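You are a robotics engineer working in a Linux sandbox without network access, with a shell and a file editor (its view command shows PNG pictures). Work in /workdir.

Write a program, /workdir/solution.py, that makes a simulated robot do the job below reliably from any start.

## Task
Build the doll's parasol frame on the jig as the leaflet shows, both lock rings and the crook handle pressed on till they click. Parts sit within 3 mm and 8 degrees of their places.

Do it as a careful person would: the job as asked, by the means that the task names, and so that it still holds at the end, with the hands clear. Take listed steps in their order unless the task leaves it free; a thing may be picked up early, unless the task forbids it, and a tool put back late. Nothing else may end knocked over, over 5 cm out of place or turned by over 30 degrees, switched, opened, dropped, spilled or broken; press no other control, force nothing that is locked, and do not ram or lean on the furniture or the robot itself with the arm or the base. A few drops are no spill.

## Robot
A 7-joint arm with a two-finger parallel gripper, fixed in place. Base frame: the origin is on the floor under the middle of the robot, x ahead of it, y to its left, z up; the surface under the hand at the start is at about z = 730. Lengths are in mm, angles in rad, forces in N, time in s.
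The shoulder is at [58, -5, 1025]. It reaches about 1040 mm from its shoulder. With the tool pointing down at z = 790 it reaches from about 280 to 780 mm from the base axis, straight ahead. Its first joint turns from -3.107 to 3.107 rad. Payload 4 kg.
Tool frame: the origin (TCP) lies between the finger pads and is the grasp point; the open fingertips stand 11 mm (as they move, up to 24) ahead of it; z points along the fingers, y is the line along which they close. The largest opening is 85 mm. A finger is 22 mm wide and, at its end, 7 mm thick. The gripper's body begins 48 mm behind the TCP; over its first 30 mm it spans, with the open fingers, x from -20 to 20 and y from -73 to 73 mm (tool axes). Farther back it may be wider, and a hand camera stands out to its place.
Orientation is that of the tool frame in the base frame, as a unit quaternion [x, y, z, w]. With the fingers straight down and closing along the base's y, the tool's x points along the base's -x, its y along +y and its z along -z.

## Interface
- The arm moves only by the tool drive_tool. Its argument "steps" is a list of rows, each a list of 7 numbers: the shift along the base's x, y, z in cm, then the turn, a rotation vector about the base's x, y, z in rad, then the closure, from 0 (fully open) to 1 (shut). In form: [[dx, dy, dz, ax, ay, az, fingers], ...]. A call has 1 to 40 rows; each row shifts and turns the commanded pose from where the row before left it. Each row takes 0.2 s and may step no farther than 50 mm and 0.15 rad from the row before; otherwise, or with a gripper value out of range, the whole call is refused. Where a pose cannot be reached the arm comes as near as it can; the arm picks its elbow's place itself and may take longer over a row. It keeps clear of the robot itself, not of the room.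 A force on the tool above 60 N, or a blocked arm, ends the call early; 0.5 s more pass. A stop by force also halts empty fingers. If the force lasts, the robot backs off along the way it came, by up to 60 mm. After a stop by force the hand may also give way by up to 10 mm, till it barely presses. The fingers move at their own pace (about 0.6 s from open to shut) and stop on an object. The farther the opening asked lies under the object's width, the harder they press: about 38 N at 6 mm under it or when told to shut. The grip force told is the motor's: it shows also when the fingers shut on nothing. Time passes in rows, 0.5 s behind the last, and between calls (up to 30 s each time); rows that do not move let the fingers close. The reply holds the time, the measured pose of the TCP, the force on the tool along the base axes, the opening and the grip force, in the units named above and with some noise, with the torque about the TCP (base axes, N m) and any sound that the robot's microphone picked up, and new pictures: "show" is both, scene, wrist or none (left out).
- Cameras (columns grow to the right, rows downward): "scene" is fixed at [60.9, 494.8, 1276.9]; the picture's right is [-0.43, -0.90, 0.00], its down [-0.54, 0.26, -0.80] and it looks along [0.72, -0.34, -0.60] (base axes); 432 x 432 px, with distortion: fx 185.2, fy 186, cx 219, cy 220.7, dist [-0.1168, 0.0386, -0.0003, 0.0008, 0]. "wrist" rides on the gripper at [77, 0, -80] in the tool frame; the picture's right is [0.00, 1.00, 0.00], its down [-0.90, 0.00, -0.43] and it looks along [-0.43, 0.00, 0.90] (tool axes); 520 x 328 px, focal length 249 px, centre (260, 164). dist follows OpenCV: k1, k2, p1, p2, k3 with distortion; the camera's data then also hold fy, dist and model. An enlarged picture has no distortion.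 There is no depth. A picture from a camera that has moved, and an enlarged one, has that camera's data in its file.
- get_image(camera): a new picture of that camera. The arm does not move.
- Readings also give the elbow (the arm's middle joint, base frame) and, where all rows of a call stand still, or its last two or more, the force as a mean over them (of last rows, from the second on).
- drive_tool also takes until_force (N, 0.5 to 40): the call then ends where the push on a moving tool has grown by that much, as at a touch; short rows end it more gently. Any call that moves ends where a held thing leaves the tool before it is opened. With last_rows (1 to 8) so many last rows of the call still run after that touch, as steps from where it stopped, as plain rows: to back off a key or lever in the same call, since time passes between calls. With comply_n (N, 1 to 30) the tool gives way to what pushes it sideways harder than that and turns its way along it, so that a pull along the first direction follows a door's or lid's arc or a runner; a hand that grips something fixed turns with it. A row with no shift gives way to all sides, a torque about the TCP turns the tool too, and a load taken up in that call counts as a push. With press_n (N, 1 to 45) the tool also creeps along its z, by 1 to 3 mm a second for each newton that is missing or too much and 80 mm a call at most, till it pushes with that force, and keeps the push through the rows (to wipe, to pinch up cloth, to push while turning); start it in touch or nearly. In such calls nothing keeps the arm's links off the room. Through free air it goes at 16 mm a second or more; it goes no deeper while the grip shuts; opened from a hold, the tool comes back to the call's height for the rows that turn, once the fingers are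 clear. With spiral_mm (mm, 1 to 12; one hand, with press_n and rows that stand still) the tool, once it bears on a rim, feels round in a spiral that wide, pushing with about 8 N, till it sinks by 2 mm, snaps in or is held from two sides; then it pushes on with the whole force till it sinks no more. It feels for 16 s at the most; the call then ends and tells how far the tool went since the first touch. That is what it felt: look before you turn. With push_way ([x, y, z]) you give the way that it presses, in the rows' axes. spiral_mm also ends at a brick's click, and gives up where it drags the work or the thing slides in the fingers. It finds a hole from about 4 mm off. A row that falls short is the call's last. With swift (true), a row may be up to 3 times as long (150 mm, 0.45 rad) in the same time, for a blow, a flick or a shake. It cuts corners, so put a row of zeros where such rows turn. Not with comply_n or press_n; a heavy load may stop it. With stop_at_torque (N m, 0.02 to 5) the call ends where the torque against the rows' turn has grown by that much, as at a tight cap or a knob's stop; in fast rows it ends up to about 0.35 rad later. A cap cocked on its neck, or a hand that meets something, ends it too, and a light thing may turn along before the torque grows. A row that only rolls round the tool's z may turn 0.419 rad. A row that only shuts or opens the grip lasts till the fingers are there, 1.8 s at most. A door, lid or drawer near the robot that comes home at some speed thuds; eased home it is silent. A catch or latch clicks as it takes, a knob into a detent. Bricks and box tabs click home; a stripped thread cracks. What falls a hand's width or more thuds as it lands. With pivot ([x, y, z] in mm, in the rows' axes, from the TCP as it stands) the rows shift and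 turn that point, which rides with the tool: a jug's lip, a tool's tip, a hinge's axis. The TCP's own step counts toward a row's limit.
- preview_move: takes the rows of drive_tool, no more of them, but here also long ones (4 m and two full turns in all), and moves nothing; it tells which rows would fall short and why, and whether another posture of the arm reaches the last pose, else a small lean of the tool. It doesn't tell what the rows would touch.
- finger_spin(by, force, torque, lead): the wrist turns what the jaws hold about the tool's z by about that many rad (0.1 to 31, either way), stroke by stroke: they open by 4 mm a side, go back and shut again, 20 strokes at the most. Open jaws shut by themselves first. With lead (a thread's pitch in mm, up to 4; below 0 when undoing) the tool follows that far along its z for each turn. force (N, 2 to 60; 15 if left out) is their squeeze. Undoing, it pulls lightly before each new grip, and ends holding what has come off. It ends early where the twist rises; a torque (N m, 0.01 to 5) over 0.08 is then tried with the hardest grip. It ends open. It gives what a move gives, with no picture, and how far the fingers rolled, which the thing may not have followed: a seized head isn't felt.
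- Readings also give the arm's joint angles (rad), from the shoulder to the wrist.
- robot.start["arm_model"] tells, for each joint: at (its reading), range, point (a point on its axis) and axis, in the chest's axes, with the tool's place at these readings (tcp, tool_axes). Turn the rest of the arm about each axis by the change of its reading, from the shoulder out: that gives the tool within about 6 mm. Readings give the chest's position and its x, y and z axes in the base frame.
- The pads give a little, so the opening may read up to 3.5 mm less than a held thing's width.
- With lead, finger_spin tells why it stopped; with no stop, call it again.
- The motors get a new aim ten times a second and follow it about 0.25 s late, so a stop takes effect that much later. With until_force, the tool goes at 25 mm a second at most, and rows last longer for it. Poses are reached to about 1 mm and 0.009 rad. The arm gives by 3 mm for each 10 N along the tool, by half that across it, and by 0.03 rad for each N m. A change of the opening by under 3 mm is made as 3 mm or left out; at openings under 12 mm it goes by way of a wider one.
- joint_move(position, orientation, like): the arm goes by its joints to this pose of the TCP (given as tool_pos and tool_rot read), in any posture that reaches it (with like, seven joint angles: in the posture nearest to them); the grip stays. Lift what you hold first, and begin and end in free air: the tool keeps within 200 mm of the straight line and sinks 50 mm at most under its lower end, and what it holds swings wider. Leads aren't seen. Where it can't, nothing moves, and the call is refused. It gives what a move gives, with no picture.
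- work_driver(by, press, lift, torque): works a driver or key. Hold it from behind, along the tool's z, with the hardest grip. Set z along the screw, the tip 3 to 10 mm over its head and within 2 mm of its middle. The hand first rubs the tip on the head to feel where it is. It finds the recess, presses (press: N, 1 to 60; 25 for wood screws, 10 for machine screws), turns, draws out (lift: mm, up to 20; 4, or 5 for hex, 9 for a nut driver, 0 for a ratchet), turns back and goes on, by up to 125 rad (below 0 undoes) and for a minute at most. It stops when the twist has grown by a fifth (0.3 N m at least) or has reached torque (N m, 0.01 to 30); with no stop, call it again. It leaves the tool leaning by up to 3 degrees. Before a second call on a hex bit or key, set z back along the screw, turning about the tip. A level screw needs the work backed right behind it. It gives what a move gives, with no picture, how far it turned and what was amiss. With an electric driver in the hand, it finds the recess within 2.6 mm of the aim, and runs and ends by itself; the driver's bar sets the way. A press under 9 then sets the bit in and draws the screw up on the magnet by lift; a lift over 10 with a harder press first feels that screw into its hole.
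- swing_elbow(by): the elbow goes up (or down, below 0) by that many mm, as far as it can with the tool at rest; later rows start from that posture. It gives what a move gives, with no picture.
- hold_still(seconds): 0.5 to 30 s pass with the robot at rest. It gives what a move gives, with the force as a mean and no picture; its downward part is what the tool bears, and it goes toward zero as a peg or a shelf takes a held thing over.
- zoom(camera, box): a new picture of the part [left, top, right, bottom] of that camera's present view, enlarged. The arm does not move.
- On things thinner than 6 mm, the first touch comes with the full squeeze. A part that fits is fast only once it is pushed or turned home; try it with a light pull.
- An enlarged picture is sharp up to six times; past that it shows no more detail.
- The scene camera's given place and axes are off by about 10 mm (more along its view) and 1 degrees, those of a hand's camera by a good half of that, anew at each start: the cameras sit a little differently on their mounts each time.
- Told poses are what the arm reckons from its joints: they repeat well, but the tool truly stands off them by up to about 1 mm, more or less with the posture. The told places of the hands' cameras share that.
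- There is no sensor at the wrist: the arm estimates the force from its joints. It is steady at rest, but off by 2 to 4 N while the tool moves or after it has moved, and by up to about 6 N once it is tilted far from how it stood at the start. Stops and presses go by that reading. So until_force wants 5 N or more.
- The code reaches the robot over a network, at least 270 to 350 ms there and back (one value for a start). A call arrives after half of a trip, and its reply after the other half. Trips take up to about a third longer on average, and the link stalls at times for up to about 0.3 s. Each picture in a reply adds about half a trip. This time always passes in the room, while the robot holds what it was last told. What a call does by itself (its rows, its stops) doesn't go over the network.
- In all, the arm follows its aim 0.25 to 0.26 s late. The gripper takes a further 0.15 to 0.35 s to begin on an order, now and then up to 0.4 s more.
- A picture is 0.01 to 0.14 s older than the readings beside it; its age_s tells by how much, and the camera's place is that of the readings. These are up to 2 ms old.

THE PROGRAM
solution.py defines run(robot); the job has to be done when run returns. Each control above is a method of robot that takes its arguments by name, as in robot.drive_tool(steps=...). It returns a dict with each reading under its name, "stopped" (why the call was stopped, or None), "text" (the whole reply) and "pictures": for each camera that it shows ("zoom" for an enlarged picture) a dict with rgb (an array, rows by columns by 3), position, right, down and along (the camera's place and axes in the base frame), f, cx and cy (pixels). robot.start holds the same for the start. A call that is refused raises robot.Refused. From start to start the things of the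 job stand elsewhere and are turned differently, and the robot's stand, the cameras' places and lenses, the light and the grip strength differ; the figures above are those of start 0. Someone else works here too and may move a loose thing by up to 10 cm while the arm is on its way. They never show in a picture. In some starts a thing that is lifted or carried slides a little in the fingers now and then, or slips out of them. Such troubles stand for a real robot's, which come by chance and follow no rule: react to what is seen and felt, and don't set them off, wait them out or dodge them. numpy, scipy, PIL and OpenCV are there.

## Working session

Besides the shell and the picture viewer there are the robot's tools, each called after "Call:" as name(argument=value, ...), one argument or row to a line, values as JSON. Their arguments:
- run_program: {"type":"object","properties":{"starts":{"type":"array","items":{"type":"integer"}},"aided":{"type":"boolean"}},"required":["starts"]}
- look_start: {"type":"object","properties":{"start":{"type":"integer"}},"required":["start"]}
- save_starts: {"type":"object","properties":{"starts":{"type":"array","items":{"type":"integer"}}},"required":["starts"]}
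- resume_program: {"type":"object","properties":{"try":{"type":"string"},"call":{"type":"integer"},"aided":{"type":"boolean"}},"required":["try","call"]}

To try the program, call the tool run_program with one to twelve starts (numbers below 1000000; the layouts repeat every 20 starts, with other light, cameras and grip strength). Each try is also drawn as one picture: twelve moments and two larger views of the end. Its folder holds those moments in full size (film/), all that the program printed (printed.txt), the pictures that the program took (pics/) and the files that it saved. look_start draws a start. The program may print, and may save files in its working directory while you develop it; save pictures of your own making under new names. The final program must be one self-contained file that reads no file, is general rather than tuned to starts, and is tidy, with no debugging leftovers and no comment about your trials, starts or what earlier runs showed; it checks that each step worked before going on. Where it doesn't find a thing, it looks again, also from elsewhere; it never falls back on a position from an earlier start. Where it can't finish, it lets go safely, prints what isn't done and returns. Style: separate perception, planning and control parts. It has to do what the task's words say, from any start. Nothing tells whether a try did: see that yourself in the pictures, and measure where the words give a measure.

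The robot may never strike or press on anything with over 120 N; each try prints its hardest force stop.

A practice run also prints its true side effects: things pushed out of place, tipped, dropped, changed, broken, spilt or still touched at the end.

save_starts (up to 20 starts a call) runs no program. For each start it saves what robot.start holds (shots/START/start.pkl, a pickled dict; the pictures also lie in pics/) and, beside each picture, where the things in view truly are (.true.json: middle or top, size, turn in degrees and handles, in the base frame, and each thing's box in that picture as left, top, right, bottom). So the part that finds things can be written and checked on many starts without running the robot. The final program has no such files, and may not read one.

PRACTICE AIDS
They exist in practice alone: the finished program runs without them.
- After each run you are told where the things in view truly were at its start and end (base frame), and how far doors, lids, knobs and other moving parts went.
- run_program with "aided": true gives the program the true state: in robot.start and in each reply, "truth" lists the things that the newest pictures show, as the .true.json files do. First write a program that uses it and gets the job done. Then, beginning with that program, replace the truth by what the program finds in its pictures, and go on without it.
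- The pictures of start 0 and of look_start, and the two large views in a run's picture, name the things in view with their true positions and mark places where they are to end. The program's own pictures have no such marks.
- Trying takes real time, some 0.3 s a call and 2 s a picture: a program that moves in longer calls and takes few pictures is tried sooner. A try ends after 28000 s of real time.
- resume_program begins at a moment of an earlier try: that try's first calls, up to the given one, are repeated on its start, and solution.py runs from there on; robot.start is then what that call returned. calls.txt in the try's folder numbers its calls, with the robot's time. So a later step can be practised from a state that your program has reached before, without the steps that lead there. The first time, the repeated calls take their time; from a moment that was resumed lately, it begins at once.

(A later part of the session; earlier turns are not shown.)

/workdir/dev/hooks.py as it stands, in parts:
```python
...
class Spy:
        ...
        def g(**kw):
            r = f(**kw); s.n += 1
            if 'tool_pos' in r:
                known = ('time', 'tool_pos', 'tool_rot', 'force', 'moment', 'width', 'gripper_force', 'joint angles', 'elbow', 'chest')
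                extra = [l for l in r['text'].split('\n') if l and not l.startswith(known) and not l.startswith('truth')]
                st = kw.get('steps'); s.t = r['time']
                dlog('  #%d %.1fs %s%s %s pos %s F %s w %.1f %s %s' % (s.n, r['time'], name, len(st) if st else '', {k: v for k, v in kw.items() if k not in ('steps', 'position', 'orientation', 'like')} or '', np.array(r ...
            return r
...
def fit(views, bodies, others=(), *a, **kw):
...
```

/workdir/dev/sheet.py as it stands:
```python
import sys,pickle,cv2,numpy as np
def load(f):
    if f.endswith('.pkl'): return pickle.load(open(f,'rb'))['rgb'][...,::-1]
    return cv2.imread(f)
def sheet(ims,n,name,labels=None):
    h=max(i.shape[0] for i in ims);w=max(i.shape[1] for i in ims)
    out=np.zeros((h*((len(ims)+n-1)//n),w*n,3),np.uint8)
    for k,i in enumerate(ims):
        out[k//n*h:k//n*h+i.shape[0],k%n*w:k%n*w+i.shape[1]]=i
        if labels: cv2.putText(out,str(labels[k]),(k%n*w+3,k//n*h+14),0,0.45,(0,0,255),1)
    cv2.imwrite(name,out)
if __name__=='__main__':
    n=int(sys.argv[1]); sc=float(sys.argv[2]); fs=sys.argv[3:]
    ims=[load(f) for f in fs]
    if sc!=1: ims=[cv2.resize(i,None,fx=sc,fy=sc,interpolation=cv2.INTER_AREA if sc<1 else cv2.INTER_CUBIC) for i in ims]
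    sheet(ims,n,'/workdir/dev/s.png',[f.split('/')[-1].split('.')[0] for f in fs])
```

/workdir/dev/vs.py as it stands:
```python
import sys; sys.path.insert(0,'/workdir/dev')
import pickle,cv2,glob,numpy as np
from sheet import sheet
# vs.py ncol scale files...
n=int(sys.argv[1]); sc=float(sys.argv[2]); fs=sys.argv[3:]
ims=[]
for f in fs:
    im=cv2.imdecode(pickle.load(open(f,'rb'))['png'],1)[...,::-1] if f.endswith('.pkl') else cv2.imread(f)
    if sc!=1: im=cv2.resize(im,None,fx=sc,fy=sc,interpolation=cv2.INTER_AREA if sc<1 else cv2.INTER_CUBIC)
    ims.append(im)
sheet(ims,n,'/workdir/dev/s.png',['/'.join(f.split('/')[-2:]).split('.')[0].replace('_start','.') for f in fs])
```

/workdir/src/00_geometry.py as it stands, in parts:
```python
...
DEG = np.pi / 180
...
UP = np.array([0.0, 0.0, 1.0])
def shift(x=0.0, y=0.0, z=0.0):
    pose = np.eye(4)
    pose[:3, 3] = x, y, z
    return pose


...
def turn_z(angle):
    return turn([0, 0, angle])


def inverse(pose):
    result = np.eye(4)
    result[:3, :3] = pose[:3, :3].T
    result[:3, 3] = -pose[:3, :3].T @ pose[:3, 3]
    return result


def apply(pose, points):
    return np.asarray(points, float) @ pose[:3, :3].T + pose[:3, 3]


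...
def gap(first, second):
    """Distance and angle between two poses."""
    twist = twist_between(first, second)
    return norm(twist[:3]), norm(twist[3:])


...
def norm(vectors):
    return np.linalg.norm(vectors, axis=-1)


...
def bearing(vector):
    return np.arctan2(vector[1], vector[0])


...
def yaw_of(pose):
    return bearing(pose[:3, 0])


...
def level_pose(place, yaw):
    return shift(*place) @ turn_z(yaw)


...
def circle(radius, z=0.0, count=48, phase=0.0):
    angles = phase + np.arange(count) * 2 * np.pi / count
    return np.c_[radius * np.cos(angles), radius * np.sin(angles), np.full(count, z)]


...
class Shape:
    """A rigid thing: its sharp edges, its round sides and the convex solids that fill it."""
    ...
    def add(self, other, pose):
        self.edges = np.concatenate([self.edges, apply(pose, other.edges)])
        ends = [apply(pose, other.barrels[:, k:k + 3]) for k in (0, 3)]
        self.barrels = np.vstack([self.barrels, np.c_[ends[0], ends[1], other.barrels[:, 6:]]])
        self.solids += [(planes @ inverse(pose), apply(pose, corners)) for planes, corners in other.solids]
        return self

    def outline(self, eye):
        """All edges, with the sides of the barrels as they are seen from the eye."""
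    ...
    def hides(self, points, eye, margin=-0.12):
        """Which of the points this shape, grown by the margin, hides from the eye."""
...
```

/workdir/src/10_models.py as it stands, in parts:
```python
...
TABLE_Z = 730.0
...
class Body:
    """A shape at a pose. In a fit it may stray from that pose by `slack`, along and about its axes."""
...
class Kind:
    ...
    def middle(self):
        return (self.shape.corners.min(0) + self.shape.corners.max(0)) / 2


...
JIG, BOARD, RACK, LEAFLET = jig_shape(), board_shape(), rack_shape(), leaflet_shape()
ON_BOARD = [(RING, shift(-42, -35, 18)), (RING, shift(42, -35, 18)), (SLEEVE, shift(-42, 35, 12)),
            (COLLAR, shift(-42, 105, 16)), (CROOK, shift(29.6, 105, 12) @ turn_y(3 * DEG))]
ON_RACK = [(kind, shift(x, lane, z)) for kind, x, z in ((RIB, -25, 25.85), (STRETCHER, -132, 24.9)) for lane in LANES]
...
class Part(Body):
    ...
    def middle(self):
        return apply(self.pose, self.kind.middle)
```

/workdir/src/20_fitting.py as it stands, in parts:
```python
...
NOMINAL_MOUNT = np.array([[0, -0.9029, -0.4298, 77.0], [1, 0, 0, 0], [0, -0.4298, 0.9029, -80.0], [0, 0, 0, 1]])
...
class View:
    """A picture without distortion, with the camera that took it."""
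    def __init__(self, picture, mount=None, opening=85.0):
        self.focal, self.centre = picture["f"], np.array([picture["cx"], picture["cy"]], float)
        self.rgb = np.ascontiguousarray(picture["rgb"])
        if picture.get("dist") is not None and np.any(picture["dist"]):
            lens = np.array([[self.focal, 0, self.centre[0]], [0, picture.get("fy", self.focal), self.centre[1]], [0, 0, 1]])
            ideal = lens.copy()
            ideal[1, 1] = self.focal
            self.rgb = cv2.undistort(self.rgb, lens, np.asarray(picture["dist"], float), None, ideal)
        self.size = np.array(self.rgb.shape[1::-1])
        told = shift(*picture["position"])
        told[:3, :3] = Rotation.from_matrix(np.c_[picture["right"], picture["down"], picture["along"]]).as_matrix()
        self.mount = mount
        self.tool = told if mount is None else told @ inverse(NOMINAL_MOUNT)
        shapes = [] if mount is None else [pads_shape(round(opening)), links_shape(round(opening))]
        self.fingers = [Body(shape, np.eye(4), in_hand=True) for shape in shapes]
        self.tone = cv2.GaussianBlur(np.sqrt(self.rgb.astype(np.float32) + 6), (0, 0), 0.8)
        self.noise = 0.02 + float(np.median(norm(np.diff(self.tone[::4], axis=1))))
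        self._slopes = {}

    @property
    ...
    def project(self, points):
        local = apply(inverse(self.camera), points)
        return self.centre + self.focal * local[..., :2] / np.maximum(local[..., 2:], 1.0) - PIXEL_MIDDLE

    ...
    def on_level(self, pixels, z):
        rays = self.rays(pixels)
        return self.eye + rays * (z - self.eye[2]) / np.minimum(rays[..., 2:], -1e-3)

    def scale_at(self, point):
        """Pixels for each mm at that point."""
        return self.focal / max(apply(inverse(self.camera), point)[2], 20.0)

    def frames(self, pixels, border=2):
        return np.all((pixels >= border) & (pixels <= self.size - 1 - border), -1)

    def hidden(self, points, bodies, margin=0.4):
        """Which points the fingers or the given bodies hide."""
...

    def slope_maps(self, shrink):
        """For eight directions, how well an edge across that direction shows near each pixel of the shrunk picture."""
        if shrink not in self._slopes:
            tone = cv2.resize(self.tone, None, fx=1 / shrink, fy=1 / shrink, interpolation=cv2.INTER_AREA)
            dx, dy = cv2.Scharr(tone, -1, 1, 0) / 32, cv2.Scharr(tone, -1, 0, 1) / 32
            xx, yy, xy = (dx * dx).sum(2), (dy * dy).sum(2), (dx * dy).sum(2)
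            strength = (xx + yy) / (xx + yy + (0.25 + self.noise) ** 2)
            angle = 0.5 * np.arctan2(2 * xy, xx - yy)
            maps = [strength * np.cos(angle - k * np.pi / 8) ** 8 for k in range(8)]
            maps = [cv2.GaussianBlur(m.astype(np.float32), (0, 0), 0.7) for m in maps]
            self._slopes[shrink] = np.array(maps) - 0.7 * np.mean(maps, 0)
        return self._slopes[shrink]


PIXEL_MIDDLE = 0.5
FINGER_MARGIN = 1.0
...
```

View /workdir/dev/s.png

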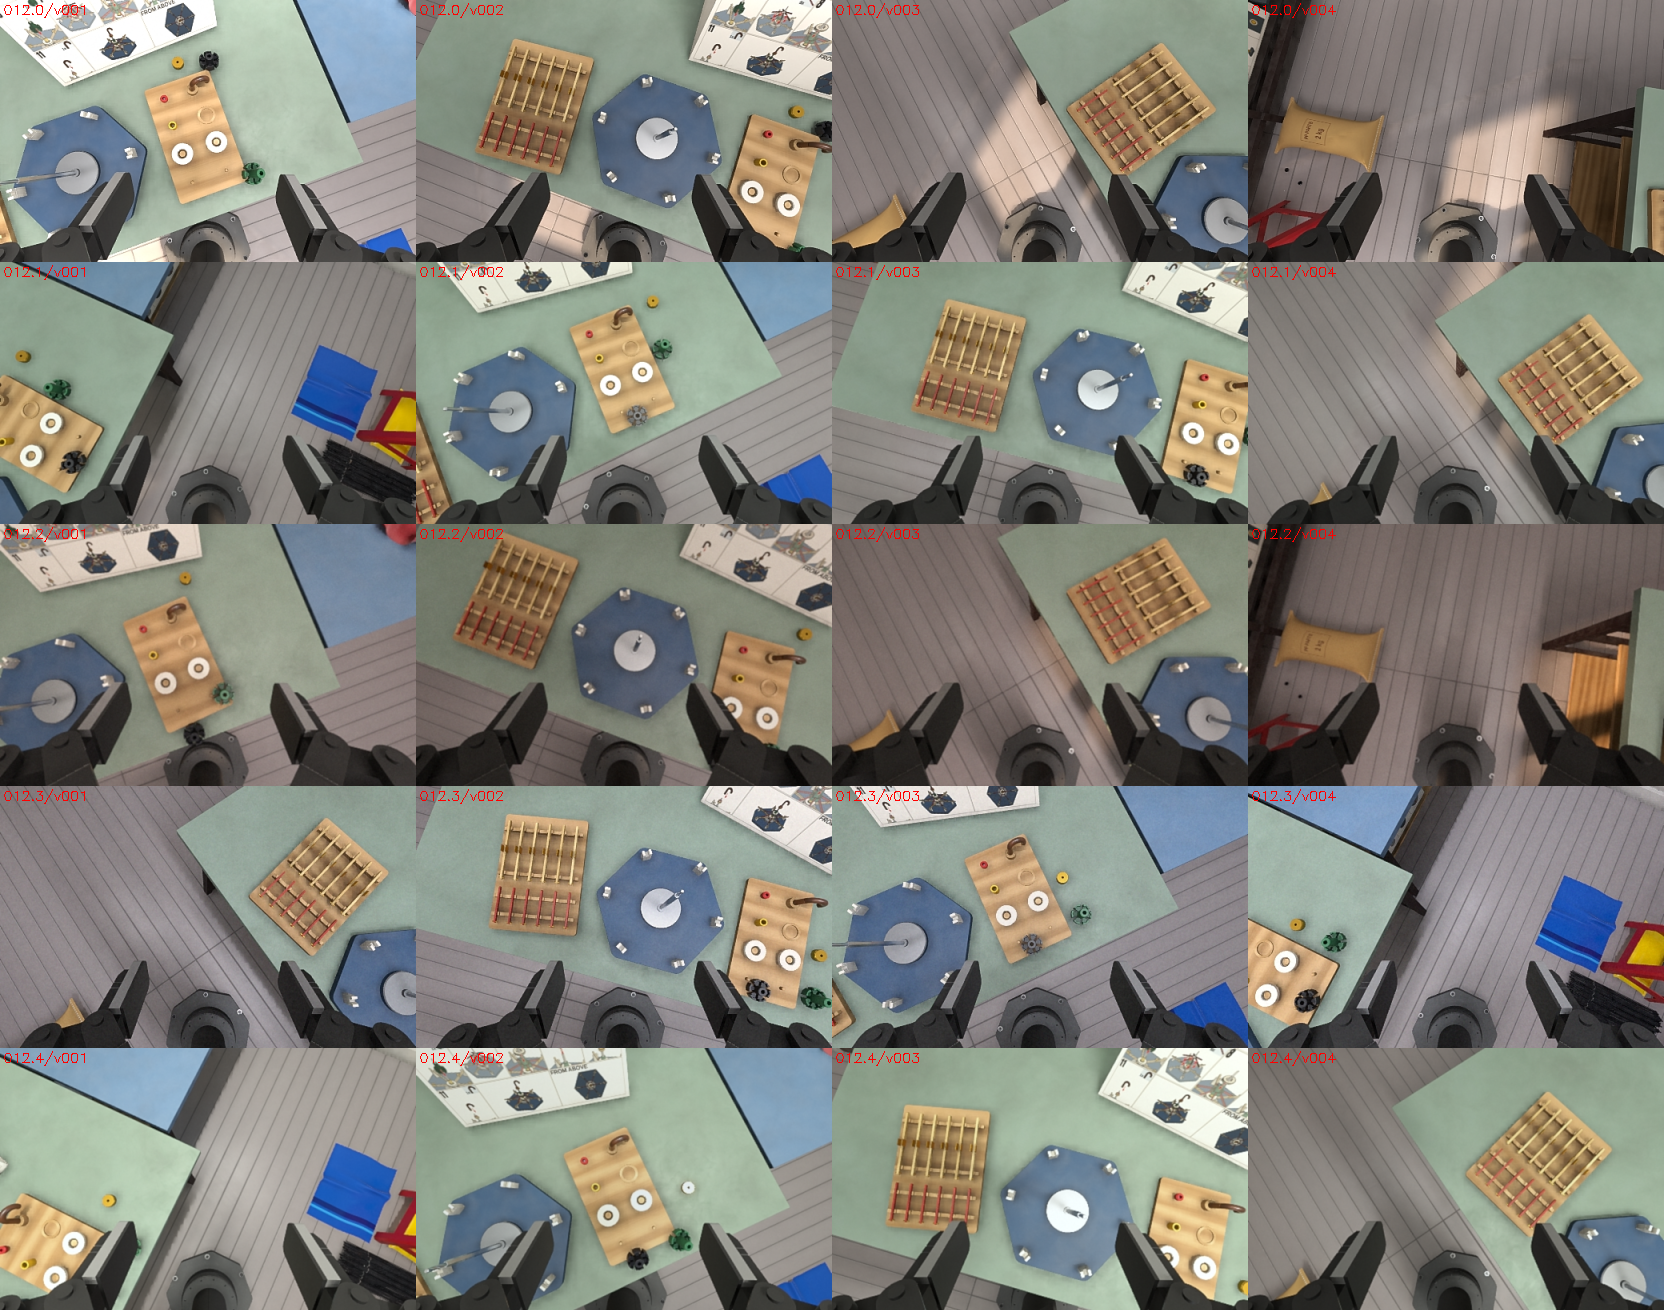

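Call:
run_program(
  starts=[10,11,12,13,14,15,16,17,18,19],
  aided=true,
)

```text
start 10: the program ran to its end; ended at 22 s after 9 calls; force stops 0; side effects: none; picture: runs/013_start10/film.png
truly, at the start (base frame, mm): short black notch middle [442.0, -73.0, 754.0], turned -90.0 degrees; yellow stop sleeve middle [582.0, -73.0, 753.0], turned -90.0 degrees; tall green runner middle [533.0, -241.0, 752.0], turned -85.0 degrees; gold tip cup middle [730.0, -117.0, 736.0], turned 156.0 degrees; red collar middle [652.0, -73.0, 751.0], turned -90.0 degrees; long bamboo rib middle [601.0, 573.0, 760.0], turned -7.0 degrees; red stretcher middle [463.0, 589.0, 755.0], turned -7.0 degrees; long bamboo rib middle [597.0, 540.0, 760.0], turned -7.0 degrees; red stretcher middle [460.0, 555.0, 755.0], turned -7.0 degrees; long bamboo rib middle [593.0, 506.0, 760.0], turned -7.0 degrees; red stretcher middle [456.0, 522.0, 755.0], turned -7.0 degrees; long bamboo rib middle [590.0, 472.0, 760.0], turned -7.0 degrees; red stretcher middle [452.0, 488.0, 755.0], turned -7.0 degrees; long bamboo rib middle [586.0, 438.0, 760.0], turned -7.0 degrees; red stretcher middle [448.0, 454.0, 755.0], turned -7.0 degrees; long bamboo rib middle [582.0, 405.0, 760.0], turned -7.0 degrees
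truly, at the end (base frame, mm): short black notch middle [442.0, -73.0, 754.0], turned -90.0 degrees; yellow stop sleeve middle [582.0, -73.0, 753.0], turned -90.0 degrees; tall green runner middle [533.0, -241.0, 752.0], turned -85.0 degrees; gold tip cup middle [730.0, -117.0, 736.0], turned 156.0 degrees; long bamboo rib middle [601.0, 573.0, 760.0], turned -7.0 degrees; red stretcher middle [463.0, 589.0, 755.0], turned -7.0 degrees; long bamboo rib middle [597.0, 540.0, 760.0], turned -7.0 degrees; red stretcher middle [460.0, 555.0, 755.0], turned -7.0 degrees; long bamboo rib middle [593.0, 506.0, 760.0], turned -7.0 degrees; red stretcher middle [456.0, 522.0, 755.0], turned -7.0 degrees; long bamboo rib middle [590.0, 472.0, 760.0], turned -7.0 degrees; red stretcher middle [452.0, 488.0, 755.0], turned -7.0 degrees; long bamboo rib middle [586.0, 438.0, 760.0], turned -7.0 degrees; red stretcher middle [448.0, 454.0, 755.0], turned -7.0 degrees; long bamboo rib middle [582.0, 405.0, 760.0], turned -7.0 degrees; red stretcher middle [444.0, 420.0, 755.0], turned -7.0 degrees

start 11: the program ran to its end; ended at 17 s after 8 calls; force stops 0; side effects: none; picture: runs/013_start11/film.png
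truly, at the start (base frame, mm): short black notch middle [454.0, 74.0, 742.0], turned -135.0 degrees; yellow stop sleeve middle [499.0, 325.0, 753.0], turned -45.0 degrees; tall green runner middle [575.0, 176.0, 752.0], turned -115.0 degrees; gold tip cup middle [598.0, 247.0, 748.0], turned -150.0 degrees; red collar middle [548.0, 374.0, 751.0], turned -45.0 degrees; long bamboo rib middle [135.0, 740.0, 760.0], turned 37.0 degrees; long bamboo rib middle [155.0, 713.0, 760.0], turned 37.0 degrees; long bamboo rib middle [175.0, 686.0, 760.0], turned 37.0 degrees; white lock ring middle [449.0, 275.0, 752.0], turned -45.0 degrees; white lock ring middle [508.0, 216.0, 752.0], turned -45.0 degrees; crook handle middle [613.0, 309.0, 774.0], turned -45.0 degrees; blue frame jig middle [305.0, 475.0, 830.0], turned -45.0 degrees; hub board middle [503.0, 270.0, 743.0], turned -45.0 degrees
truly, at the end (base frame, mm): short black notch middle [454.0, 74.0, 742.0], turned -135.0 degrees; tall green runner middle [575.0, 176.0, 752.0], turned -115.0 degrees; gold tip cup middle [598.0, 247.0, 748.0], turned -150.0 degrees; long bamboo rib middle [135.0, 740.0, 760.0], turned 37.0 degrees; long bamboo rib middle [155.0, 713.0, 760.0], turned 37.0 degrees; long bamboo rib middle [175.0, 686.0, 760.0], turned 37.0 degrees; white lock ring middle [449.0, 275.0, 752.0], turned -45.0 degrees; white lock ring middle [508.0, 216.0, 752.0], turned -45.0 degrees; crook handle middle [613.0, 309.0, 774.0], turned -45.0 degrees

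start 12: the program ran to its end; ended at 16 s after 8 calls; force stops 0; side effects: none; picture: runs/013_start12/film.png
truly, at the start (base frame, mm): short black notch middle [532.0, 121.0, 742.0], turned -63.0 degrees; yellow stop sleeve middle [532.0, 350.0, 753.0], turned -43.0 degrees; tall green runner middle [606.0, 193.0, 752.0], turned -112.0 degrees; gold tip cup middle [588.0, 333.0, 748.0], turned 99.0 degrees; long bamboo rib middle [75.0, 807.0, 760.0], turned 46.0 degrees; red stretcher middle [-21.0, 707.0, 755.0], turned 46.0 degrees; long bamboo rib middle [100.0, 783.0, 760.0], turned 46.0 degrees; red stretcher middle [3.0, 684.0, 755.0], turned 46.0 degrees; long bamboo rib middle [124.0, 760.0, 760.0], turned 46.0 degrees; red stretcher middle [28.0, 660.0, 755.0], turned 46.0 degrees; long bamboo rib middle [149.0, 736.0, 760.0], turned 46.0 degrees; red stretcher middle [52.0, 636.0, 755.0], turned 46.0 degrees; long bamboo rib middle [173.0, 713.0, 760.0], turned 46.0 degrees; red stretcher middle [77.0, 613.0, 755.0], turned 46.0 degrees; long bamboo rib middle [198.0, 689.0, 760.0], turned 46.0 degrees; red stretcher middle [101.0, 589.0, 755.0], turned 46.0 degrees
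truly, at the end (base frame, mm): short black notch middle [532.0, 121.0, 742.0], turned -63.0 degrees; yellow stop sleeve middle [532.0, 350.0, 753.0], turned -43.0 degrees; tall green runner middle [606.0, 193.0, 752.0], turned -112.0 degrees; gold tip cup middle [588.0, 333.0, 748.0], turned 99.0 degrees; long bamboo rib middle [75.0, 807.0, 760.0], turned 46.0 degrees; red stretcher middle [-21.0, 707.0, 755.0], turned 46.0 degrees; long bamboo rib middle [100.0, 783.0, 760.0], turned 46.0 degrees; red stretcher middle [3.0, 684.0, 755.0], turned 46.0 degrees; long bamboo rib middle [124.0, 760.0, 760.0], turned 46.0 degrees; red stretcher middle [28.0, 660.0, 755.0], turned 46.0 degrees; long bamboo rib middle [149.0, 736.0, 760.0], turned 46.0 degrees; red stretcher middle [52.0, 636.0, 755.0], turned 46.0 degrees; long bamboo rib middle [173.0, 713.0, 760.0], turned 46.0 degrees; red stretcher middle [77.0, 613.0, 755.0], turned 46.0 degrees; long bamboo rib middle [198.0, 689.0, 760.0], turned 46.0 degrees; red stretcher middle [101.0, 589.0, 755.0], turned 46.0 degrees

start 13: the program ran to its end; ended at 18 s after 8 calls; force stops 0; side effects: none; picture: runs/013_start13/film.png
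truly, at the start (base frame, mm): short black notch middle [442.0, -73.0, 754.0], turned -90.0 degrees; yellow stop sleeve middle [582.0, -73.0, 753.0], turned -90.0 degrees; tall green runner middle [555.0, -233.0, 752.0], turned -32.0 degrees; gold tip cup middle [675.0, -247.0, 736.0], turned -117.0 degrees; red collar middle [652.0, -73.0, 751.0], turned -90.0 degrees; long bamboo rib middle [587.0, 560.0, 760.0], turned -4.0 degrees; red stretcher middle [448.0, 571.0, 755.0], turned -4.0 degrees; long bamboo rib middle [584.0, 527.0, 760.0], turned -4.0 degrees; red stretcher middle [446.0, 537.0, 755.0], turned -4.0 degrees; long bamboo rib middle [582.0, 493.0, 760.0], turned -4.0 degrees; red stretcher middle [443.0, 503.0, 755.0], turned -4.0 degrees; long bamboo rib middle [579.0, 459.0, 760.0], turned -4.0 degrees; red stretcher middle [441.0, 469.0, 755.0], turned -4.0 degrees; long bamboo rib middle [577.0, 425.0, 760.0], turned -4.0 degrees; red stretcher middle [438.0, 435.0, 755.0], turned -4.0 degrees; long bamboo rib middle [574.0, 391.0, 760.0], turned -4.0 degrees
truly, at the end (base frame, mm): short black notch middle [442.0, -73.0, 754.0], turned -90.0 degrees; yellow stop sleeve middle [582.0, -73.0, 753.0], turned -90.0 degrees; tall green runner middle [555.0, -233.0, 752.0], turned -32.0 degrees; gold tip cup middle [675.0, -247.0, 736.0], turned -117.0 degrees; red collar middle [652.0, -73.0, 751.0], turned -90.0 degrees; long bamboo rib middle [587.0, 560.0, 760.0], turned -4.0 degrees; long bamboo rib middle [584.0, 527.0, 760.0], turned -4.0 degrees; long bamboo rib middle [582.0, 493.0, 760.0], turned -4.0 degrees; long bamboo rib middle [579.0, 459.0, 760.0], turned -4.0 degrees; long bamboo rib middle [577.0, 425.0, 760.0], turned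 -4.0 degrees; long bamboo rib middle [574.0, 391.0, 760.0], turned -4.0 degrees; red stretcher middle [436.0, 401.0, 755.0], turned -4.0 degrees; white lock ring middle [512.0, -73.0, 752.0], turned -90.0 degrees; white lock ring middle [512.0, -157.0, 752.0], turned -90.0 degrees; crook handle middle [652.0, -165.0, 774.0], turned -90.0 degrees

start 14: the program ran to its end; ended at 18 s after 8 calls; force stops 0; side effects: none; picture: runs/013_start14/film.png
truly, at the start (base frame, mm): short black notch middle [461.0, -241.0, 742.0], turned 30.0 degrees; yellow stop sleeve middle [532.0, -73.0, 753.0], turned -90.0 degrees; tall green runner middle [596.0, -242.0, 752.0], turned 163.0 degrees; gold tip cup middle [367.0, -176.0, 748.0], turned -142.0 degrees; red collar middle [602.0, -73.0, 751.0], turned -90.0 degrees; long bamboo rib middle [559.0, 596.0, 760.0], turned 9.0 degrees; red stretcher middle [422.0, 573.0, 755.0], turned 9.0 degrees; long bamboo rib middle [565.0, 563.0, 760.0], turned 9.0 degrees; red stretcher middle [428.0, 540.0, 755.0], turned 9.0 degrees; long bamboo rib middle [570.0, 529.0, 760.0], turned 9.0 degrees; red stretcher middle [433.0, 506.0, 755.0], turned 9.0 degrees; long bamboo rib middle [576.0, 495.0, 760.0], turned 9.0 degrees; red stretcher middle [439.0, 473.0, 755.0], turned 9.0 degrees; long bamboo rib middle [581.0, 462.0, 760.0], turned 9.0 degrees; red stretcher middle [445.0, 439.0, 755.0], turned 9.0 degrees; long bamboo rib middle [587.0, 428.0, 760.0], turned 9.0 degrees
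truly, at the end (base frame, mm): short black notch middle [461.0, -241.0, 742.0], turned 30.0 degrees; yellow stop sleeve middle [532.0, -73.0, 753.0], turned -90.0 degrees; tall green runner middle [596.0, -242.0, 752.0], turned 163.0 degrees; gold tip cup middle [367.0, -176.0, 748.0], turned -142.0 degrees; red collar middle [602.0, -73.0, 751.0], turned -90.0 degrees; long bamboo rib middle [559.0, 596.0, 760.0], turned 9.0 degrees; red stretcher middle [422.0, 573.0, 755.0], turned 9.0 degrees; long bamboo rib middle [565.0, 563.0, 760.0], turned 9.0 degrees; red stretcher middle [428.0, 540.0, 755.0], turned 9.0 degrees; long bamboo rib middle [570.0, 529.0, 760.0], turned 9.0 degrees; red stretcher middle [433.0, 506.0, 755.0], turned 9.0 degrees; long bamboo rib middle [576.0, 495.0, 760.0], turned 9.0 degrees; red stretcher middle [439.0, 473.0, 755.0], turned 9.0 degrees; long bamboo rib middle [581.0, 462.0, 760.0], turned 9.0 degrees; red stretcher middle [445.0, 439.0, 755.0], turned 9.0 degrees; long bamboo rib middle [587.0, 428.0, 760.0], turned 9.0 degrees

start 15: the program ran to its end; ended at 18 s after 8 calls; force stops 0; side effects: none; picture: runs/013_start15/film.png
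truly, at the start (base frame, mm): short black notch middle [435.0, 190.0, 754.0], turned -45.0 degrees; yellow stop sleeve middle [534.0, 289.0, 753.0], turned -45.0 degrees; tall green runner middle [726.0, 250.0, 752.0], turned 38.0 degrees; gold tip cup middle [573.0, 72.0, 736.0], turned 130.0 degrees; red collar middle [583.0, 339.0, 751.0], turned -45.0 degrees; long bamboo rib middle [90.0, 775.0, 760.0], turned 40.0 degrees; long bamboo rib middle [112.0, 749.0, 760.0], turned 40.0 degrees; long bamboo rib middle [134.0, 723.0, 760.0], turned 40.0 degrees; long bamboo rib middle [155.0, 696.0, 760.0], turned 40.0 degrees; long bamboo rib middle [177.0, 670.0, 760.0], turned 40.0 degrees; long bamboo rib middle [199.0, 644.0, 760.0], turned 40.0 degrees; white lock ring middle [484.0, 240.0, 752.0], turned -45.0 degrees; white lock ring middle [544.0, 180.0, 752.0], turned -45.0 degrees; crook handle middle [648.0, 274.0, 774.0], turned -45.0 degrees; hub board middle [539.0, 235.0, 743.0], turned -45.0 degrees; blue frame jig middle [341.0, 440.0, 830.0], turned -45.0 degrees
truly, at the end (base frame, mm): short black notch middle [435.0, 190.0, 754.0], turned -45.0 degrees; yellow stop sleeve middle [534.0, 289.0, 753.0], turned -45.0 degrees; tall green runner middle [726.0, 250.0, 752.0], turned 38.0 degrees; gold tip cup middle [573.0, 72.0, 736.0], turned 130.0 degrees; long bamboo rib middle [90.0, 775.0, 760.0], turned 40.0 degrees; red stretcher middle [-17.0, 686.0, 755.0], turned 40.0 degrees; long bamboo rib middle [112.0, 749.0, 760.0], turned 40.0 degrees; red stretcher middle [5.0, 660.0, 755.0], turned 40.0 degrees; long bamboo rib middle [134.0, 723.0, 760.0], turned 40.0 degrees; red stretcher middle [27.0, 634.0, 755.0], turned 40.0 degrees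; long bamboo rib middle [155.0, 696.0, 760.0], turned 40.0 degrees; red stretcher middle [48.0, 608.0, 755.0], turned 40.0 degrees; long bamboo rib middle [177.0, 670.0, 760.0], turned 40.0 degrees; red stretcher middle [70.0, 582.0, 755.0], turned 40.0 degrees; long bamboo rib middle [199.0, 644.0, 760.0], turned 40.0 degrees; red stretcher middle [92.0, 556.0, 755.0], turned 40.0 degrees

start 16: the program ran to its end; ended at 18 s after 8 calls; force stops 0; side effects: none; picture: runs/013_start16/film.png
truly, at the start (base frame, mm): short black notch middle [435.0, 261.0, 754.0], turned -45.0 degrees; yellow stop sleeve middle [534.0, 360.0, 753.0], turned -45.0 degrees; tall green runner middle [639.0, 255.0, 758.0], turned -136.0 degrees; gold tip cup middle [390.0, 196.0, 736.0], turned 145.0 degrees; red stretcher middle [5.0, 717.0, 755.0], turned 35.0 degrees; long bamboo rib middle [138.0, 769.0, 760.0], turned 35.0 degrees; red stretcher middle [25.0, 689.0, 755.0], turned 35.0 degrees; long bamboo rib middle [158.0, 741.0, 760.0], turned 35.0 degrees; red stretcher middle [44.0, 662.0, 755.0], turned 35.0 degrees; long bamboo rib middle [177.0, 713.0, 760.0], turned 35.0 degrees; red stretcher middle [63.0, 634.0, 755.0], turned 35.0 degrees; long bamboo rib middle [197.0, 685.0, 760.0], turned 35.0 degrees; red stretcher middle [83.0, 606.0, 755.0], turned 35.0 degrees; white lock ring middle [484.0, 310.0, 752.0], turned -45.0 degrees; white lock ring middle [544.0, 251.0, 752.0], turned -45.0 degrees; crook handle middle [648.0, 344.0, 774.0], turned -45.0 degrees
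truly, at the end (base frame, mm): short black notch middle [435.0, 261.0, 754.0], turned -45.0 degrees; tall green runner middle [639.0, 255.0, 758.0], turned -136.0 degrees; white lock ring middle [484.0, 310.0, 752.0], turned -45.0 degrees; white lock ring middle [544.0, 251.0, 752.0], turned -45.0 degrees; crook handle middle [648.0, 344.0, 774.0], turned -45.0 degrees

start 17: the program ran to its end; ended at 18 s after 8 calls; force stops 0; side effects: none; picture: runs/013_start17/film.png
truly, at the start (base frame, mm): short black notch middle [609.0, 128.0, 742.0], turned -138.0 degrees; yellow stop sleeve middle [534.0, 289.0, 753.0], turned -45.0 degrees; tall green runner middle [494.0, 57.0, 759.0], turned 112.0 degrees; gold tip cup middle [593.0, 271.0, 748.0], turned 122.0 degrees; red collar middle [583.0, 339.0, 751.0], turned -45.0 degrees; long bamboo rib middle [89.0, 760.0, 760.0], turned 35.0 degrees; red stretcher middle [-24.0, 680.0, 755.0], turned 35.0 degrees; long bamboo rib middle [108.0, 733.0, 760.0], turned 35.0 degrees; red stretcher middle [-5.0, 652.0, 755.0], turned 35.0 degrees; long bamboo rib middle [128.0, 705.0, 760.0], turned 35.0 degrees; red stretcher middle [15.0, 625.0, 755.0], turned 35.0 degrees; long bamboo rib middle [148.0, 677.0, 760.0], turned 35.0 degrees; red stretcher middle [35.0, 597.0, 755.0], turned 35.0 degrees; long bamboo rib middle [167.0, 649.0, 760.0], turned 35.0 degrees; red stretcher middle [54.0, 569.0, 755.0], turned 35.0 degrees; long bamboo rib middle [187.0, 622.0, 760.0], turned 35.0 degrees
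truly, at the end (base frame, mm): short black notch middle [609.0, 128.0, 742.0], turned -138.0 degrees; yellow stop sleeve middle [534.0, 289.0, 753.0], turned -45.0 degrees; tall green runner middle [494.0, 57.0, 759.0], turned 112.0 degrees; gold tip cup middle [593.0, 271.0, 748.0], turned 122.0 degrees; red collar middle [583.0, 339.0, 751.0], turned -45.0 degrees; long bamboo rib middle [89.0, 760.0, 760.0], turned 35.0 degrees; red stretcher middle [-24.0, 680.0, 755.0], turned 35.0 degrees; long bamboo rib middle [108.0, 733.0, 760.0], turned 35.0 degrees; red stretcher middle [-5.0, 652.0, 755.0], turned 35.0 degrees; long bamboo rib middle [128.0, 705.0, 760.0], turned 35.0 degrees; red stretcher middle [15.0, 625.0, 755.0], turned 35.0 degrees; long bamboo rib middle [148.0, 677.0, 760.0], turned 35.0 degrees; red stretcher middle [35.0, 597.0, 755.0], turned 35.0 degrees; long bamboo rib middle [167.0, 649.0, 760.0], turned 35.0 degrees; red stretcher middle [54.0, 569.0, 755.0], turned 35.0 degrees; long bamboo rib middle [187.0, 622.0, 760.0], turned 35.0 degrees

start 18: the program ran to its end; ended at 18 s after 8 calls; force stops 0; side effects: none; picture: runs/013_start18/film.png
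truly, at the start (base frame, mm): short black notch middle [492.0, -73.0, 754.0], turned -90.0 degrees; yellow stop sleeve middle [632.0, -73.0, 753.0], turned -90.0 degrees; tall green runner middle [429.0, -160.0, 758.0], turned 47.0 degrees; gold tip cup middle [529.0, -276.0, 736.0], turned -96.0 degrees; long bamboo rib middle [615.0, 585.0, 760.0], turned 2.0 degrees; long bamboo rib middle [616.0, 551.0, 760.0], turned 2.0 degrees; red stretcher middle [478.0, 546.0, 755.0], turned 2.0 degrees; long bamboo rib middle [618.0, 517.0, 760.0], turned 2.0 degrees; red stretcher middle [479.0, 512.0, 755.0], turned 2.0 degrees; long bamboo rib middle [619.0, 483.0, 760.0], turned 2.0 degrees; red stretcher middle [480.0, 478.0, 755.0], turned 2.0 degrees; long bamboo rib middle [620.0, 449.0, 760.0], turned 2.0 degrees; red stretcher middle [481.0, 444.0, 755.0], turned 2.0 degrees; long bamboo rib middle [621.0, 415.0, 760.0], turned 2.0 degrees; red stretcher middle [483.0, 410.0, 755.0], turned 2.0 degrees; white lock ring middle [562.0, -73.0, 752.0], turned -90.0 degrees
truly, at the end (base frame, mm): short black notch middle [492.0, -73.0, 754.0], turned -90.0 degrees; yellow stop sleeve middle [632.0, -73.0, 753.0], turned -90.0 degrees; tall green runner middle [429.0, -160.0, 758.0], turned 47.0 degrees; gold tip cup middle [529.0, -276.0, 736.0], turned -96.0 degrees; long bamboo rib middle [615.0, 585.0, 760.0], turned 2.0 degrees; long bamboo rib middle [616.0, 551.0, 760.0], turned 2.0 degrees; long bamboo rib middle [618.0, 517.0, 760.0], turned 2.0 degrees; long bamboo rib middle [619.0, 483.0, 760.0], turned 2.0 degrees; long bamboo rib middle [620.0, 449.0, 760.0], turned 2.0 degrees; long bamboo rib middle [621.0, 415.0, 760.0], turned 2.0 degrees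; white lock ring middle [562.0, -73.0, 752.0], turned -90.0 degrees; white lock ring middle [562.0, -157.0, 752.0], turned -90.0 degrees; crook handle middle [702.0, -165.0, 774.0], turned -90.0 degrees

start 19: the program ran to its end; ended at 17 s after 8 calls; force stops 0; side effects: none; picture: runs/013_start19/film.png
truly, at the start (base frame, mm): short black notch middle [407.0, -197.0, 742.0], turned 103.0 degrees; yellow stop sleeve middle [582.0, -23.0, 753.0], turned -90.0 degrees; tall green runner middle [718.0, -61.0, 752.0], turned 25.0 degrees; gold tip cup middle [610.0, -190.0, 736.0], turned -172.0 degrees; red collar middle [652.0, -23.0, 751.0], turned -90.0 degrees; long bamboo rib middle [596.0, 610.0, 760.0], turned 5.0 degrees; long bamboo rib middle [599.0, 576.0, 760.0], turned 5.0 degrees; long bamboo rib middle [603.0, 543.0, 760.0], turned 5.0 degrees; long bamboo rib middle [606.0, 509.0, 760.0], turned 5.0 degrees; long bamboo rib middle [609.0, 475.0, 760.0], turned 5.0 degrees; long bamboo rib middle [612.0, 441.0, 760.0], turned 5.0 degrees; white lock ring middle [512.0, -23.0, 752.0], turned -90.0 degrees; white lock ring middle [512.0, -107.0, 752.0], turned -90.0 degrees; crook handle middle [652.0, -115.0, 774.0], turned -90.0 degrees; hub board middle [547.0, -65.0, 743.0], turned -90.0 degrees; frame leaflet middle [893.0, 1.0, 863.0], turned -84.0 degrees
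truly, at the end (base frame, mm): short black notch middle [407.0, -197.0, 742.0], turned 103.0 degrees; tall green runner middle [718.0, -61.0, 752.0], turned 25.0 degrees; gold tip cup middle [610.0, -190.0, 736.0], turned -172.0 degrees; long bamboo rib middle [596.0, 610.0, 760.0], turned 5.0 degrees; long bamboo rib middle [599.0, 576.0, 760.0], turned 5.0 degrees; long bamboo rib middle [603.0, 543.0, 760.0], turned 5.0 degrees; long bamboo rib middle [606.0, 509.0, 760.0], turned 5.0 degrees; long bamboo rib middle [609.0, 475.0, 760.0], turned 5.0 degrees; long bamboo rib middle [612.0, 441.0, 760.0], turned 5.0 degrees; white lock ring middle [512.0, -23.0, 752.0], turned -90.0 degrees; white lock ring middle [512.0, -107.0, 752.0], turned -90.0 degrees; crook handle middle [652.0, -115.0, 774.0], turned -90.0 degrees
```

```bash
cd /workdir
python3 - <<'E'
import re
s=open('src/20_fitting.py').read()
a=s.index('    def slope_maps'); b=s.index('PIXEL_MIDDLE = 0.5')
s=s[:a].rstrip()+'\n\n\n'+s[b:]
s=s.replace("        self._slopes = {}\n","")
open('src/20_fitting.py','w').write(s)
E
cat > src/30_finding.py <<'E'


# ======================================================================================
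# Perception: finding things
# ======================================================================================

LEVEL_STEP = 7.0


class Overhead:
    """A square of the table as one view shows it, redrawn as from straight above in cells."""

    def __init__(self, view, middle, half, cell):
        self.view, self.cell = view, cell
        steps = np.arange(-int(half / cell), int(half / cell)) * cell
        self.places = np.stack(np.meshgrid(steps, steps), -1) + middle[:2]
        blur = max(0.3 * cell * view.scale_at(np.r_[middle[:2], TABLE_Z]), 0.3)
        self.tone = cv2.GaussianBlur(view.tone, (0, 0), blur)
        self._slopes = {}

    def points(self, height):
        return np.dstack([self.places, np.full(self.places.shape[:2], TABLE_Z + height)])

    def shown(self, height):
        points = self.points(height).reshape(-1, 3)
        shown = self.view.frames(self.view.project(points), 3)
        shown[shown] = ~self.view.hidden(points[shown], [])
        return cv2.erode(shown.reshape(self.places.shape[:2]).astype(np.uint8), np.ones((3, 3)))

    def slopes(self, level):
        """For eight directions, how well an edge across that direction shows in each cell at this level."""
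        if level not in self._slopes:
            pixels = self.view.project(self.points(level * LEVEL_STEP)).astype(np.float32)
            tone = cv2.remap(self.tone, cv2.resize(pixels, None, fx=2, fy=2), None, cv2.INTER_LINEAR)
            dx, dy = cv2.Scharr(tone, -1, 1, 0) / 32, cv2.Scharr(tone, -1, 0, 1) / 32
            xx, yy, xy = (dx * dx).sum(2), (dy * dy).sum(2), (dx * dy).sum(2)
            strength, angle = (xx + yy) / (xx + yy + 0.4 ** 2), 0.5 * np.arctan2(2 * xy, xx - yy)
            maps = np.array([cv2.resize(strength * np.cos(angle - k * np.pi / 8) ** 8, None, fx=0.5, fy=0.5,
                                        interpolation=cv2.INTER_AREA) for k in range(8)], np.float32)
            self._slopes[level] = (maps - maps.mean(0)) * self.shown(level * LEVEL_STEP)
        return self._slopes[level]

    def scan(self, shape, pose, yaws, count=100):
        """For each yaw, the score and pose of the best match of a shape that lies as in the pose, anywhere."""
        points, angles = edges_from_above(shape, pose, count)
        levels = np.round((points[:, 2] - TABLE_Z) / LEVEL_STEP).astype(int)
        reach = int(norm(points[:, :2]).max() / self.cell) + 2
        size = len(self.places) - 2 * reach
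        matches = []
        for yaw in yaws:
            cells = np.round(apply(turn_z(yaw), points)[:, :2] / self.cell).astype(int) + reach
            ways = np.round((angles + yaw) * 8 / np.pi).astype(int) % 8
            total = np.zeros((size, size), np.float32)
            for (x, y), way, level in zip(cells, ways, levels):
                total += self.slopes(level)[way, y:y + size, x:x + size]
            y, x = np.unravel_index(total.argmax(), total.shape)
            matches.append((total[y, x] / len(points), shift(*self.places[y + reach, x + reach]) @ turn_z(yaw) @ pose))
        return matches


def edges_from_above(shape, pose, count):
    """About so many points on the low edges that show from above, and the bearings of the edges' normals."""
    eye = apply(inverse(pose), pose[:3, 3] + 1e4 * UP)
    edges = shape.outline(eye)
    along = np.diff(apply(pose, edges), axis=1)[:, 0]
    ends = np.cumsum(norm(along[:, :2]) * (np.abs(along[:, 2]) < norm(along[:, :2])))
    marks = (np.arange(6 * count) + 0.5) * ends[-1] / (6 * count)
    which = np.searchsorted(ends, marks)
    points = edges[which, 1] - ((ends[which] - marks) / norm(along[which, :2]))[:, None] * np.diff(edges[which], axis=1)[:, 0]
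    keep = np.flatnonzero(~shape.hides(points, eye, -0.02) & (apply(pose, points)[:, 2] < TABLE_Z + 70))
    keep = keep[np.linspace(0, len(keep) - 1, count).astype(int)]
    return apply(pose, points[keep]), bearing(along[which[keep]].T) + np.pi / 2
E
cat > dev/f1.py <<'E'
from devlib import *
import time
def views(s,mount=None):
    mount=mount or Body(None,NOMINAL_MOUNT.copy())
    return [load_pic('01[23]_start%d/../01[23]_start%d'%(s,s) if 0 else '01%d_start%d/.'%(2 if s<10 else 3,s),k,mount)[0] for k in (1,2,3,4)]
def load_pic(run,n,mount=None):
    d=pickle.load(open('/workdir/runs/%s/v%03d.pkl'%(run,n),'rb')); d['rgb']=cv2.imdecode(d['png'],1)
    v=View(d,mount or Body(None,d['mount']),d['width']); v.raw=d
    return v,None
if __name__=='__main__':
    def loaded(shape,parts):
        s=Shape().add(shape,np.eye(4))
        for k,p in parts: s.add(k.shape,p)
        return s
    FB,FR=loaded(BOARD,ON_BOARD),loaded(RACK,ON_RACK)
    for s in map(int,sys.argv[1:]):
        V=views(s); t=time.time()
        O=[Overhead(v,v.on_level(v.centre,TABLE_Z),600,6) for v in V]
        for name,sh,yaws in (('jig',JIG,np.arange(0,60,3)),('board',FB,np.arange(0,360,3)),('rack',FR,np.arange(0,360,3))):
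            M=[(sc,p,k) for k,o in enumerate(O) for sc,p in o.scan(sh,shift(z=TABLE_Z),yaws*DEG)]
            M.sort(key=lambda m:-m[0]); b=M[0]
            other=next(m for m in M if gap(m[1],b[1])[0]>60); flip=next((m for m in M if gap(m[1],b[1])[1]>1.5),(0,))
            print(s,name,'%.2f'%b[0],b[1][:2,3].round(),round(yaw_of(b[1])/DEG),'v',b[2],'| other %.2f flip %.2f'%(other[0],flip[0]),end='   ')
        print('%.1fs'%(time.time()-t))
E
cd dev && python3 f1.py $(seq 0 19)
```

```text
0 jig 0.32 [549. 119.] 30 v 1 | other 0.12 flip 0.00   0 board 0.35 [ 548. -162.] -90 v 0 | other 0.28 flip 0.28   0 rack 0.20 [531. 425.] 3 v 1 | other 0.16 flip 0.19   4.7s
1 jig 0.29 [410. 431.] 15 v 1 | other 0.12 flip 0.00   1 board 0.34 [602. 227.] -48 v 1 | other 0.30 flip 0.30   1 rack 0.19 [165. 648.] 45 v 3 | other 0.17 flip 0.18   4.3s
2 jig 0.39 [560. 179.] 30 v 1 | other 0.10 flip 0.00   2 board 0.34 [ 554. -121.] -87 v 0 | other 0.25 flip 0.25   2 rack 0.20 [572. 502.] 0 v 2 | other 0.15 flip 0.17   4.3s
3 jig 0.26 [372. 472.] 15 v 1 | other 0.10 flip 0.00   3 board 0.30 [572. 266.] -48 v 2 | other 0.24 flip 0.24   3 rack 0.17 [-30. 556.] 135 v 0 | other 0.17 flip 0.17   4.3s
4 jig 0.35 [308. 403.] 15 v 2 | other 0.10 flip 0.00   4 board 0.35 [506. 197.] -45 v 1 | other 0.29 flip 0.29   4 rack 0.17 [ 92. 649.] 57 v 2 | other 0.17 flip 0.17   4.3s
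5 jig 0.33 [554. 173.] 30 v 1 | other 0.09 flip 0.00   5 board 0.37 [ 566. -128.] -90 v 0 | other 0.31 flip 0.31   5 rack 0.18 [330. 470.] 90 v 2 | other 0.16 flip 0.16   4.7s
6 jig 0.36 [599. 126.] 30 v 1 | other 0.09 flip 0.00   6 board 0.34 [ 598. -154.] -90 v 0 | other 0.27 flip 0.27   6 rack 0.19 [593. 462.] -12 v 1 | other 0.15 flip 0.16   4.5s
7 jig 0.28 [411. 438.] 15 v 2 | other 0.09 flip 0.00   7 board 0.33 [609. 226.] -36 v 1 | other 0.26 flip 0.26   7 rack 0.19 [188. 646.] 45 v 3 | other 0.15 flip 0.15   4.8s
8 jig 0.29 [557. 167.] 30 v 1 | other 0.11 flip 0.00   8 board 0.33 [ 557. -119.] -90 v 0 | other 0.29 flip 0.29   8 rack 0.19 [545. 449.] -177 v 1 | other 0.19 flip 0.19   4.8s
9 jig 0.37 [560. 178.] 30 v 2 | other 0.11 flip 0.00   9 board 0.38 [ 556. -114.] -90 v 3 | other 0.33 flip 0.33   9 rack 0.20 [549. 508.] 0 v 1 | other 0.16 flip 0.19   4.9s
10 jig 0.37 [548. 168.] 30 v 1 | other 0.10 flip 0.00   10 board 0.36 [ 544. -114.] -90 v 0 | other 0.33 flip 0.33   10 rack 0.20 [536. 456.] -6 v 1 | other 0.16 flip 0.20   4.8s
11 jig 0.32 [310. 483.] 15 v 1 | other 0.10 flip 0.00   11 board 0.34 [510. 280.] -45 v 2 | other 0.28 flip 0.28   11 rack 0.19 [ 725. -236.] 135 v 3 | other 0.18 flip 0.17   4.9s
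12 jig 0.28 [329. 510.] 18 v 1 | other 0.13 flip 0.00   12 board 0.34 [532. 297.] -42 v 2 | other 0.27 flip 0.27   12 rack 0.19 [ 95. 702.] -135 v 1 | other 0.17 flip 0.17   4.9s
13 jig 0.39 [556. 174.] 30 v 1 | other 0.13 flip 0.00   13 board 0.33 [ 482. -116.] 90 v 0 | other 0.32 flip 0.32   13 rack 0.20 [525. 483.] -3 v 2 | other 0.18 flip 0.18   4.4s
14 jig 0.33 [507. 174.] 30 v 2 | other 0.12 flip 0.00   14 board 0.43 [ 501. -116.] -90 v 3 | other 0.29 flip 0.29   14 rack 0.18 [531. 474.] -171 v 2 | other 0.15 flip 0.17   4.4s
15 jig 0.31 [343. 440.] 18 v 2 | other 0.10 flip 0.00   15 board 0.35 [537. 237.] -45 v 1 | other 0.29 flip 0.29   15 rack 0.18 [121. 656.] 39 v 2 | other 0.18 flip 0.18   5.2s
16 jig 0.32 [337. 506.] 18 v 1 | other 0.11 flip 0.00   16 board 0.30 [485. 250.] 138 v 2 | other 0.30 flip 0.30   16 rack 0.18 [109. 722.] 33 v 1 | other 0.17 flip 0.17   4.9s
17 jig 0.35 [343. 440.] 15 v 1 | other 0.12 flip 0.00   17 board 0.37 [538. 233.] -45 v 2 | other 0.28 flip 0.28   17 rack 0.19 [ 723. -236.] 135 v 3 | other 0.19 flip 0.19   4.8s
18 jig 0.32 [609. 165.] 30 v 1 | other 0.09 flip 0.00   18 board 0.37 [ 599. -120.] -90 v 0 | other 0.28 flip 0.28   18 rack 0.20 [409. 473.] -90 v 2 | other 0.20 flip 0.20   5.0s
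19 jig 0.36 [556. 228.] 30 v 1 | other 0.09 flip 0.00   19 board 0.30 [550. -62.] -90 v 0 | other 0.25 flip 0.25   19 rack 0.17 [322. 492.] 90 v 2 | other 0.17 flip 0.17   4.9s
```

```bash
cd /workdir/dev && cat > f2.py <<'E'
from f1 import *
# colours of things, using truth at start
names={'short black notch':('notch',18),'tall green runner':('runner',18),'gold tip cup':('cup',12),'red collar':('collar',5),'yellow stop sleeve':('sleeve',6)}
import collections
C=collections.defaultdict(list)
def med(v,pts):
    px=v.project(pts); ok=v.frames(px)&~v.hidden(pts,[])
    if ok.mean()<0.8: return None
    px=np.round(px[ok]).astype(int); return np.median(v.rgb[px[:,1],px[:,0]],0)
for s in range(20):
    V=views(s); T={}
    for f in glob.glob('/workdir/shots/%d/pics/*.true.json'%s):
        d=json.load(open(f)); d=d if isinstance(d,list) else d.get('things',d)
        for t in d: T[t['name']]=t
    O=[Overhead(v,v.on_level(v.centre,TABLE_Z),600,6) for v in V]
    J=max([(sc,p) for o in O for sc,p in o.scan(JIG,shift(z=TABLE_Z),np.arange(0,60,3)*DEG)],key=lambda m:m[0])[1]
    jig=Body(JIG,J,(8,8,0,0,0,.05)); fit(V,[jig],reach=8,mount_slack=[5,5,5,.01,.01,.01],wobble=.4)
    sl=T['yellow stop sleeve']; B=level_pose([*sl['middle'][:2],730],sl['turn']*DEG if 'turn' in sl else sl['turn_deg']*DEG)@shift(42,-35)
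    if s==0: print(sl)
    for v in V:
        px=v.rgb.reshape(-1,3).astype(float); g=(px[:,1]>px[:,0]*1.04)&(px[:,1]>px[:,2]*1.04)&(px[:,1]>50)
        if g.mean()<0.05: continue
        tab=np.median(px[g],0); C['table'].append(tab)
        def add(n,pts):
            c=med(v,pts)
            if c is not None: C[n].append((c+4)/(tab+4))
        for n,(k,r) in names.items():
            if n in T: add(k,np.vstack([circle(r*q,0,12) for q in (0.6,1)])+T[n]['middle'])
        add('wood',apply(B,[[x,y,12] for x in (-5,0,5,70,-70) for y in (-130,-70,0,70,130)]))
        add('ring',apply(B,circle(18,26,12)+[-42,-35,0]))
        add('jig',apply(jig.pose,circle(90,16,12)))
        add('disc',apply(jig.pose,circle(35,28,12)))
        add('crook',apply(B,[[29.6+18.1-18.1*np.cos(a),105,52+18*np.sin(a)] for a in np.linspace(.5,3,9)]))
for k,c in C.items():
    c=np.log(np.array(c)); f=np.c_[c.mean(1),c[:,0]-c[:,1],c[:,2]-c[:,1]]
    print('%7s'%k,len(c),'L',np.percentile(f[:,0],[2,15,50,85,98]),'rg',np.percentile(f[:,1],[2,15,50,85,98]),'bg',np.percentile(f[:,2],[2,15,50,85,98]))
E
python3 f2.py
```

```text
Traceback (most recent call last):
  File "/workdir/dev/f2.py", line 18, in <module>
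    sl=T['yellow stop sleeve']; B=level_pose([*sl['middle'][:2],730],sl['turn']*DEG if 'turn' in sl else sl['turn_deg']*DEG)@shift(42,-35)
                                               ~~^^^^^^^^^^
KeyError: 'middle'
```

```bash
cd /workdir/dev && ls ../shots/0/pics; head -c 700 ../shots/0/pics/*scene.true.json
```

```text
000_scene.json
000_scene.png
000_scene.true.json
000_wrist.json
000_wrist.png
000_wrist.true.json
{"time_s": 0.0, "things": [{"name": "short black notch", "centre": [712.0, -259.0, 748.0], "size": [50.0, 51.0, 24.0], "yaw": -159.0, "tilt": 15, "foot_top_z": [727.0, 769.0], "box": [283, 200, 292, 207]}, {"name": "yellow stop sleeve", "centre": [582.0, -123.0, 753.0], "size": [17.0, 18.0, 22.0], "yaw": -90.0, "tilt": 0, "foot_top_z": [742.0, 764.0]}, {"name": "tall green runner", "centre": [414.0, -267.0, 759.0], "size": [50.0, 51.0, 44.0], "yaw": 167.0, "tilt": 20, "foot_top_z": [728.0, 790.0], "box": [327, 226, 339, 238]}, {"name": "gold tip cup", "centre": [734.0, -183.0, 736.0], "size": [30.0, 30.0, 13.0], "yaw": 130.0, "tilt": 0, "foot_top_z": [730.0, 743.0]}, {"name": "red collar", "
```

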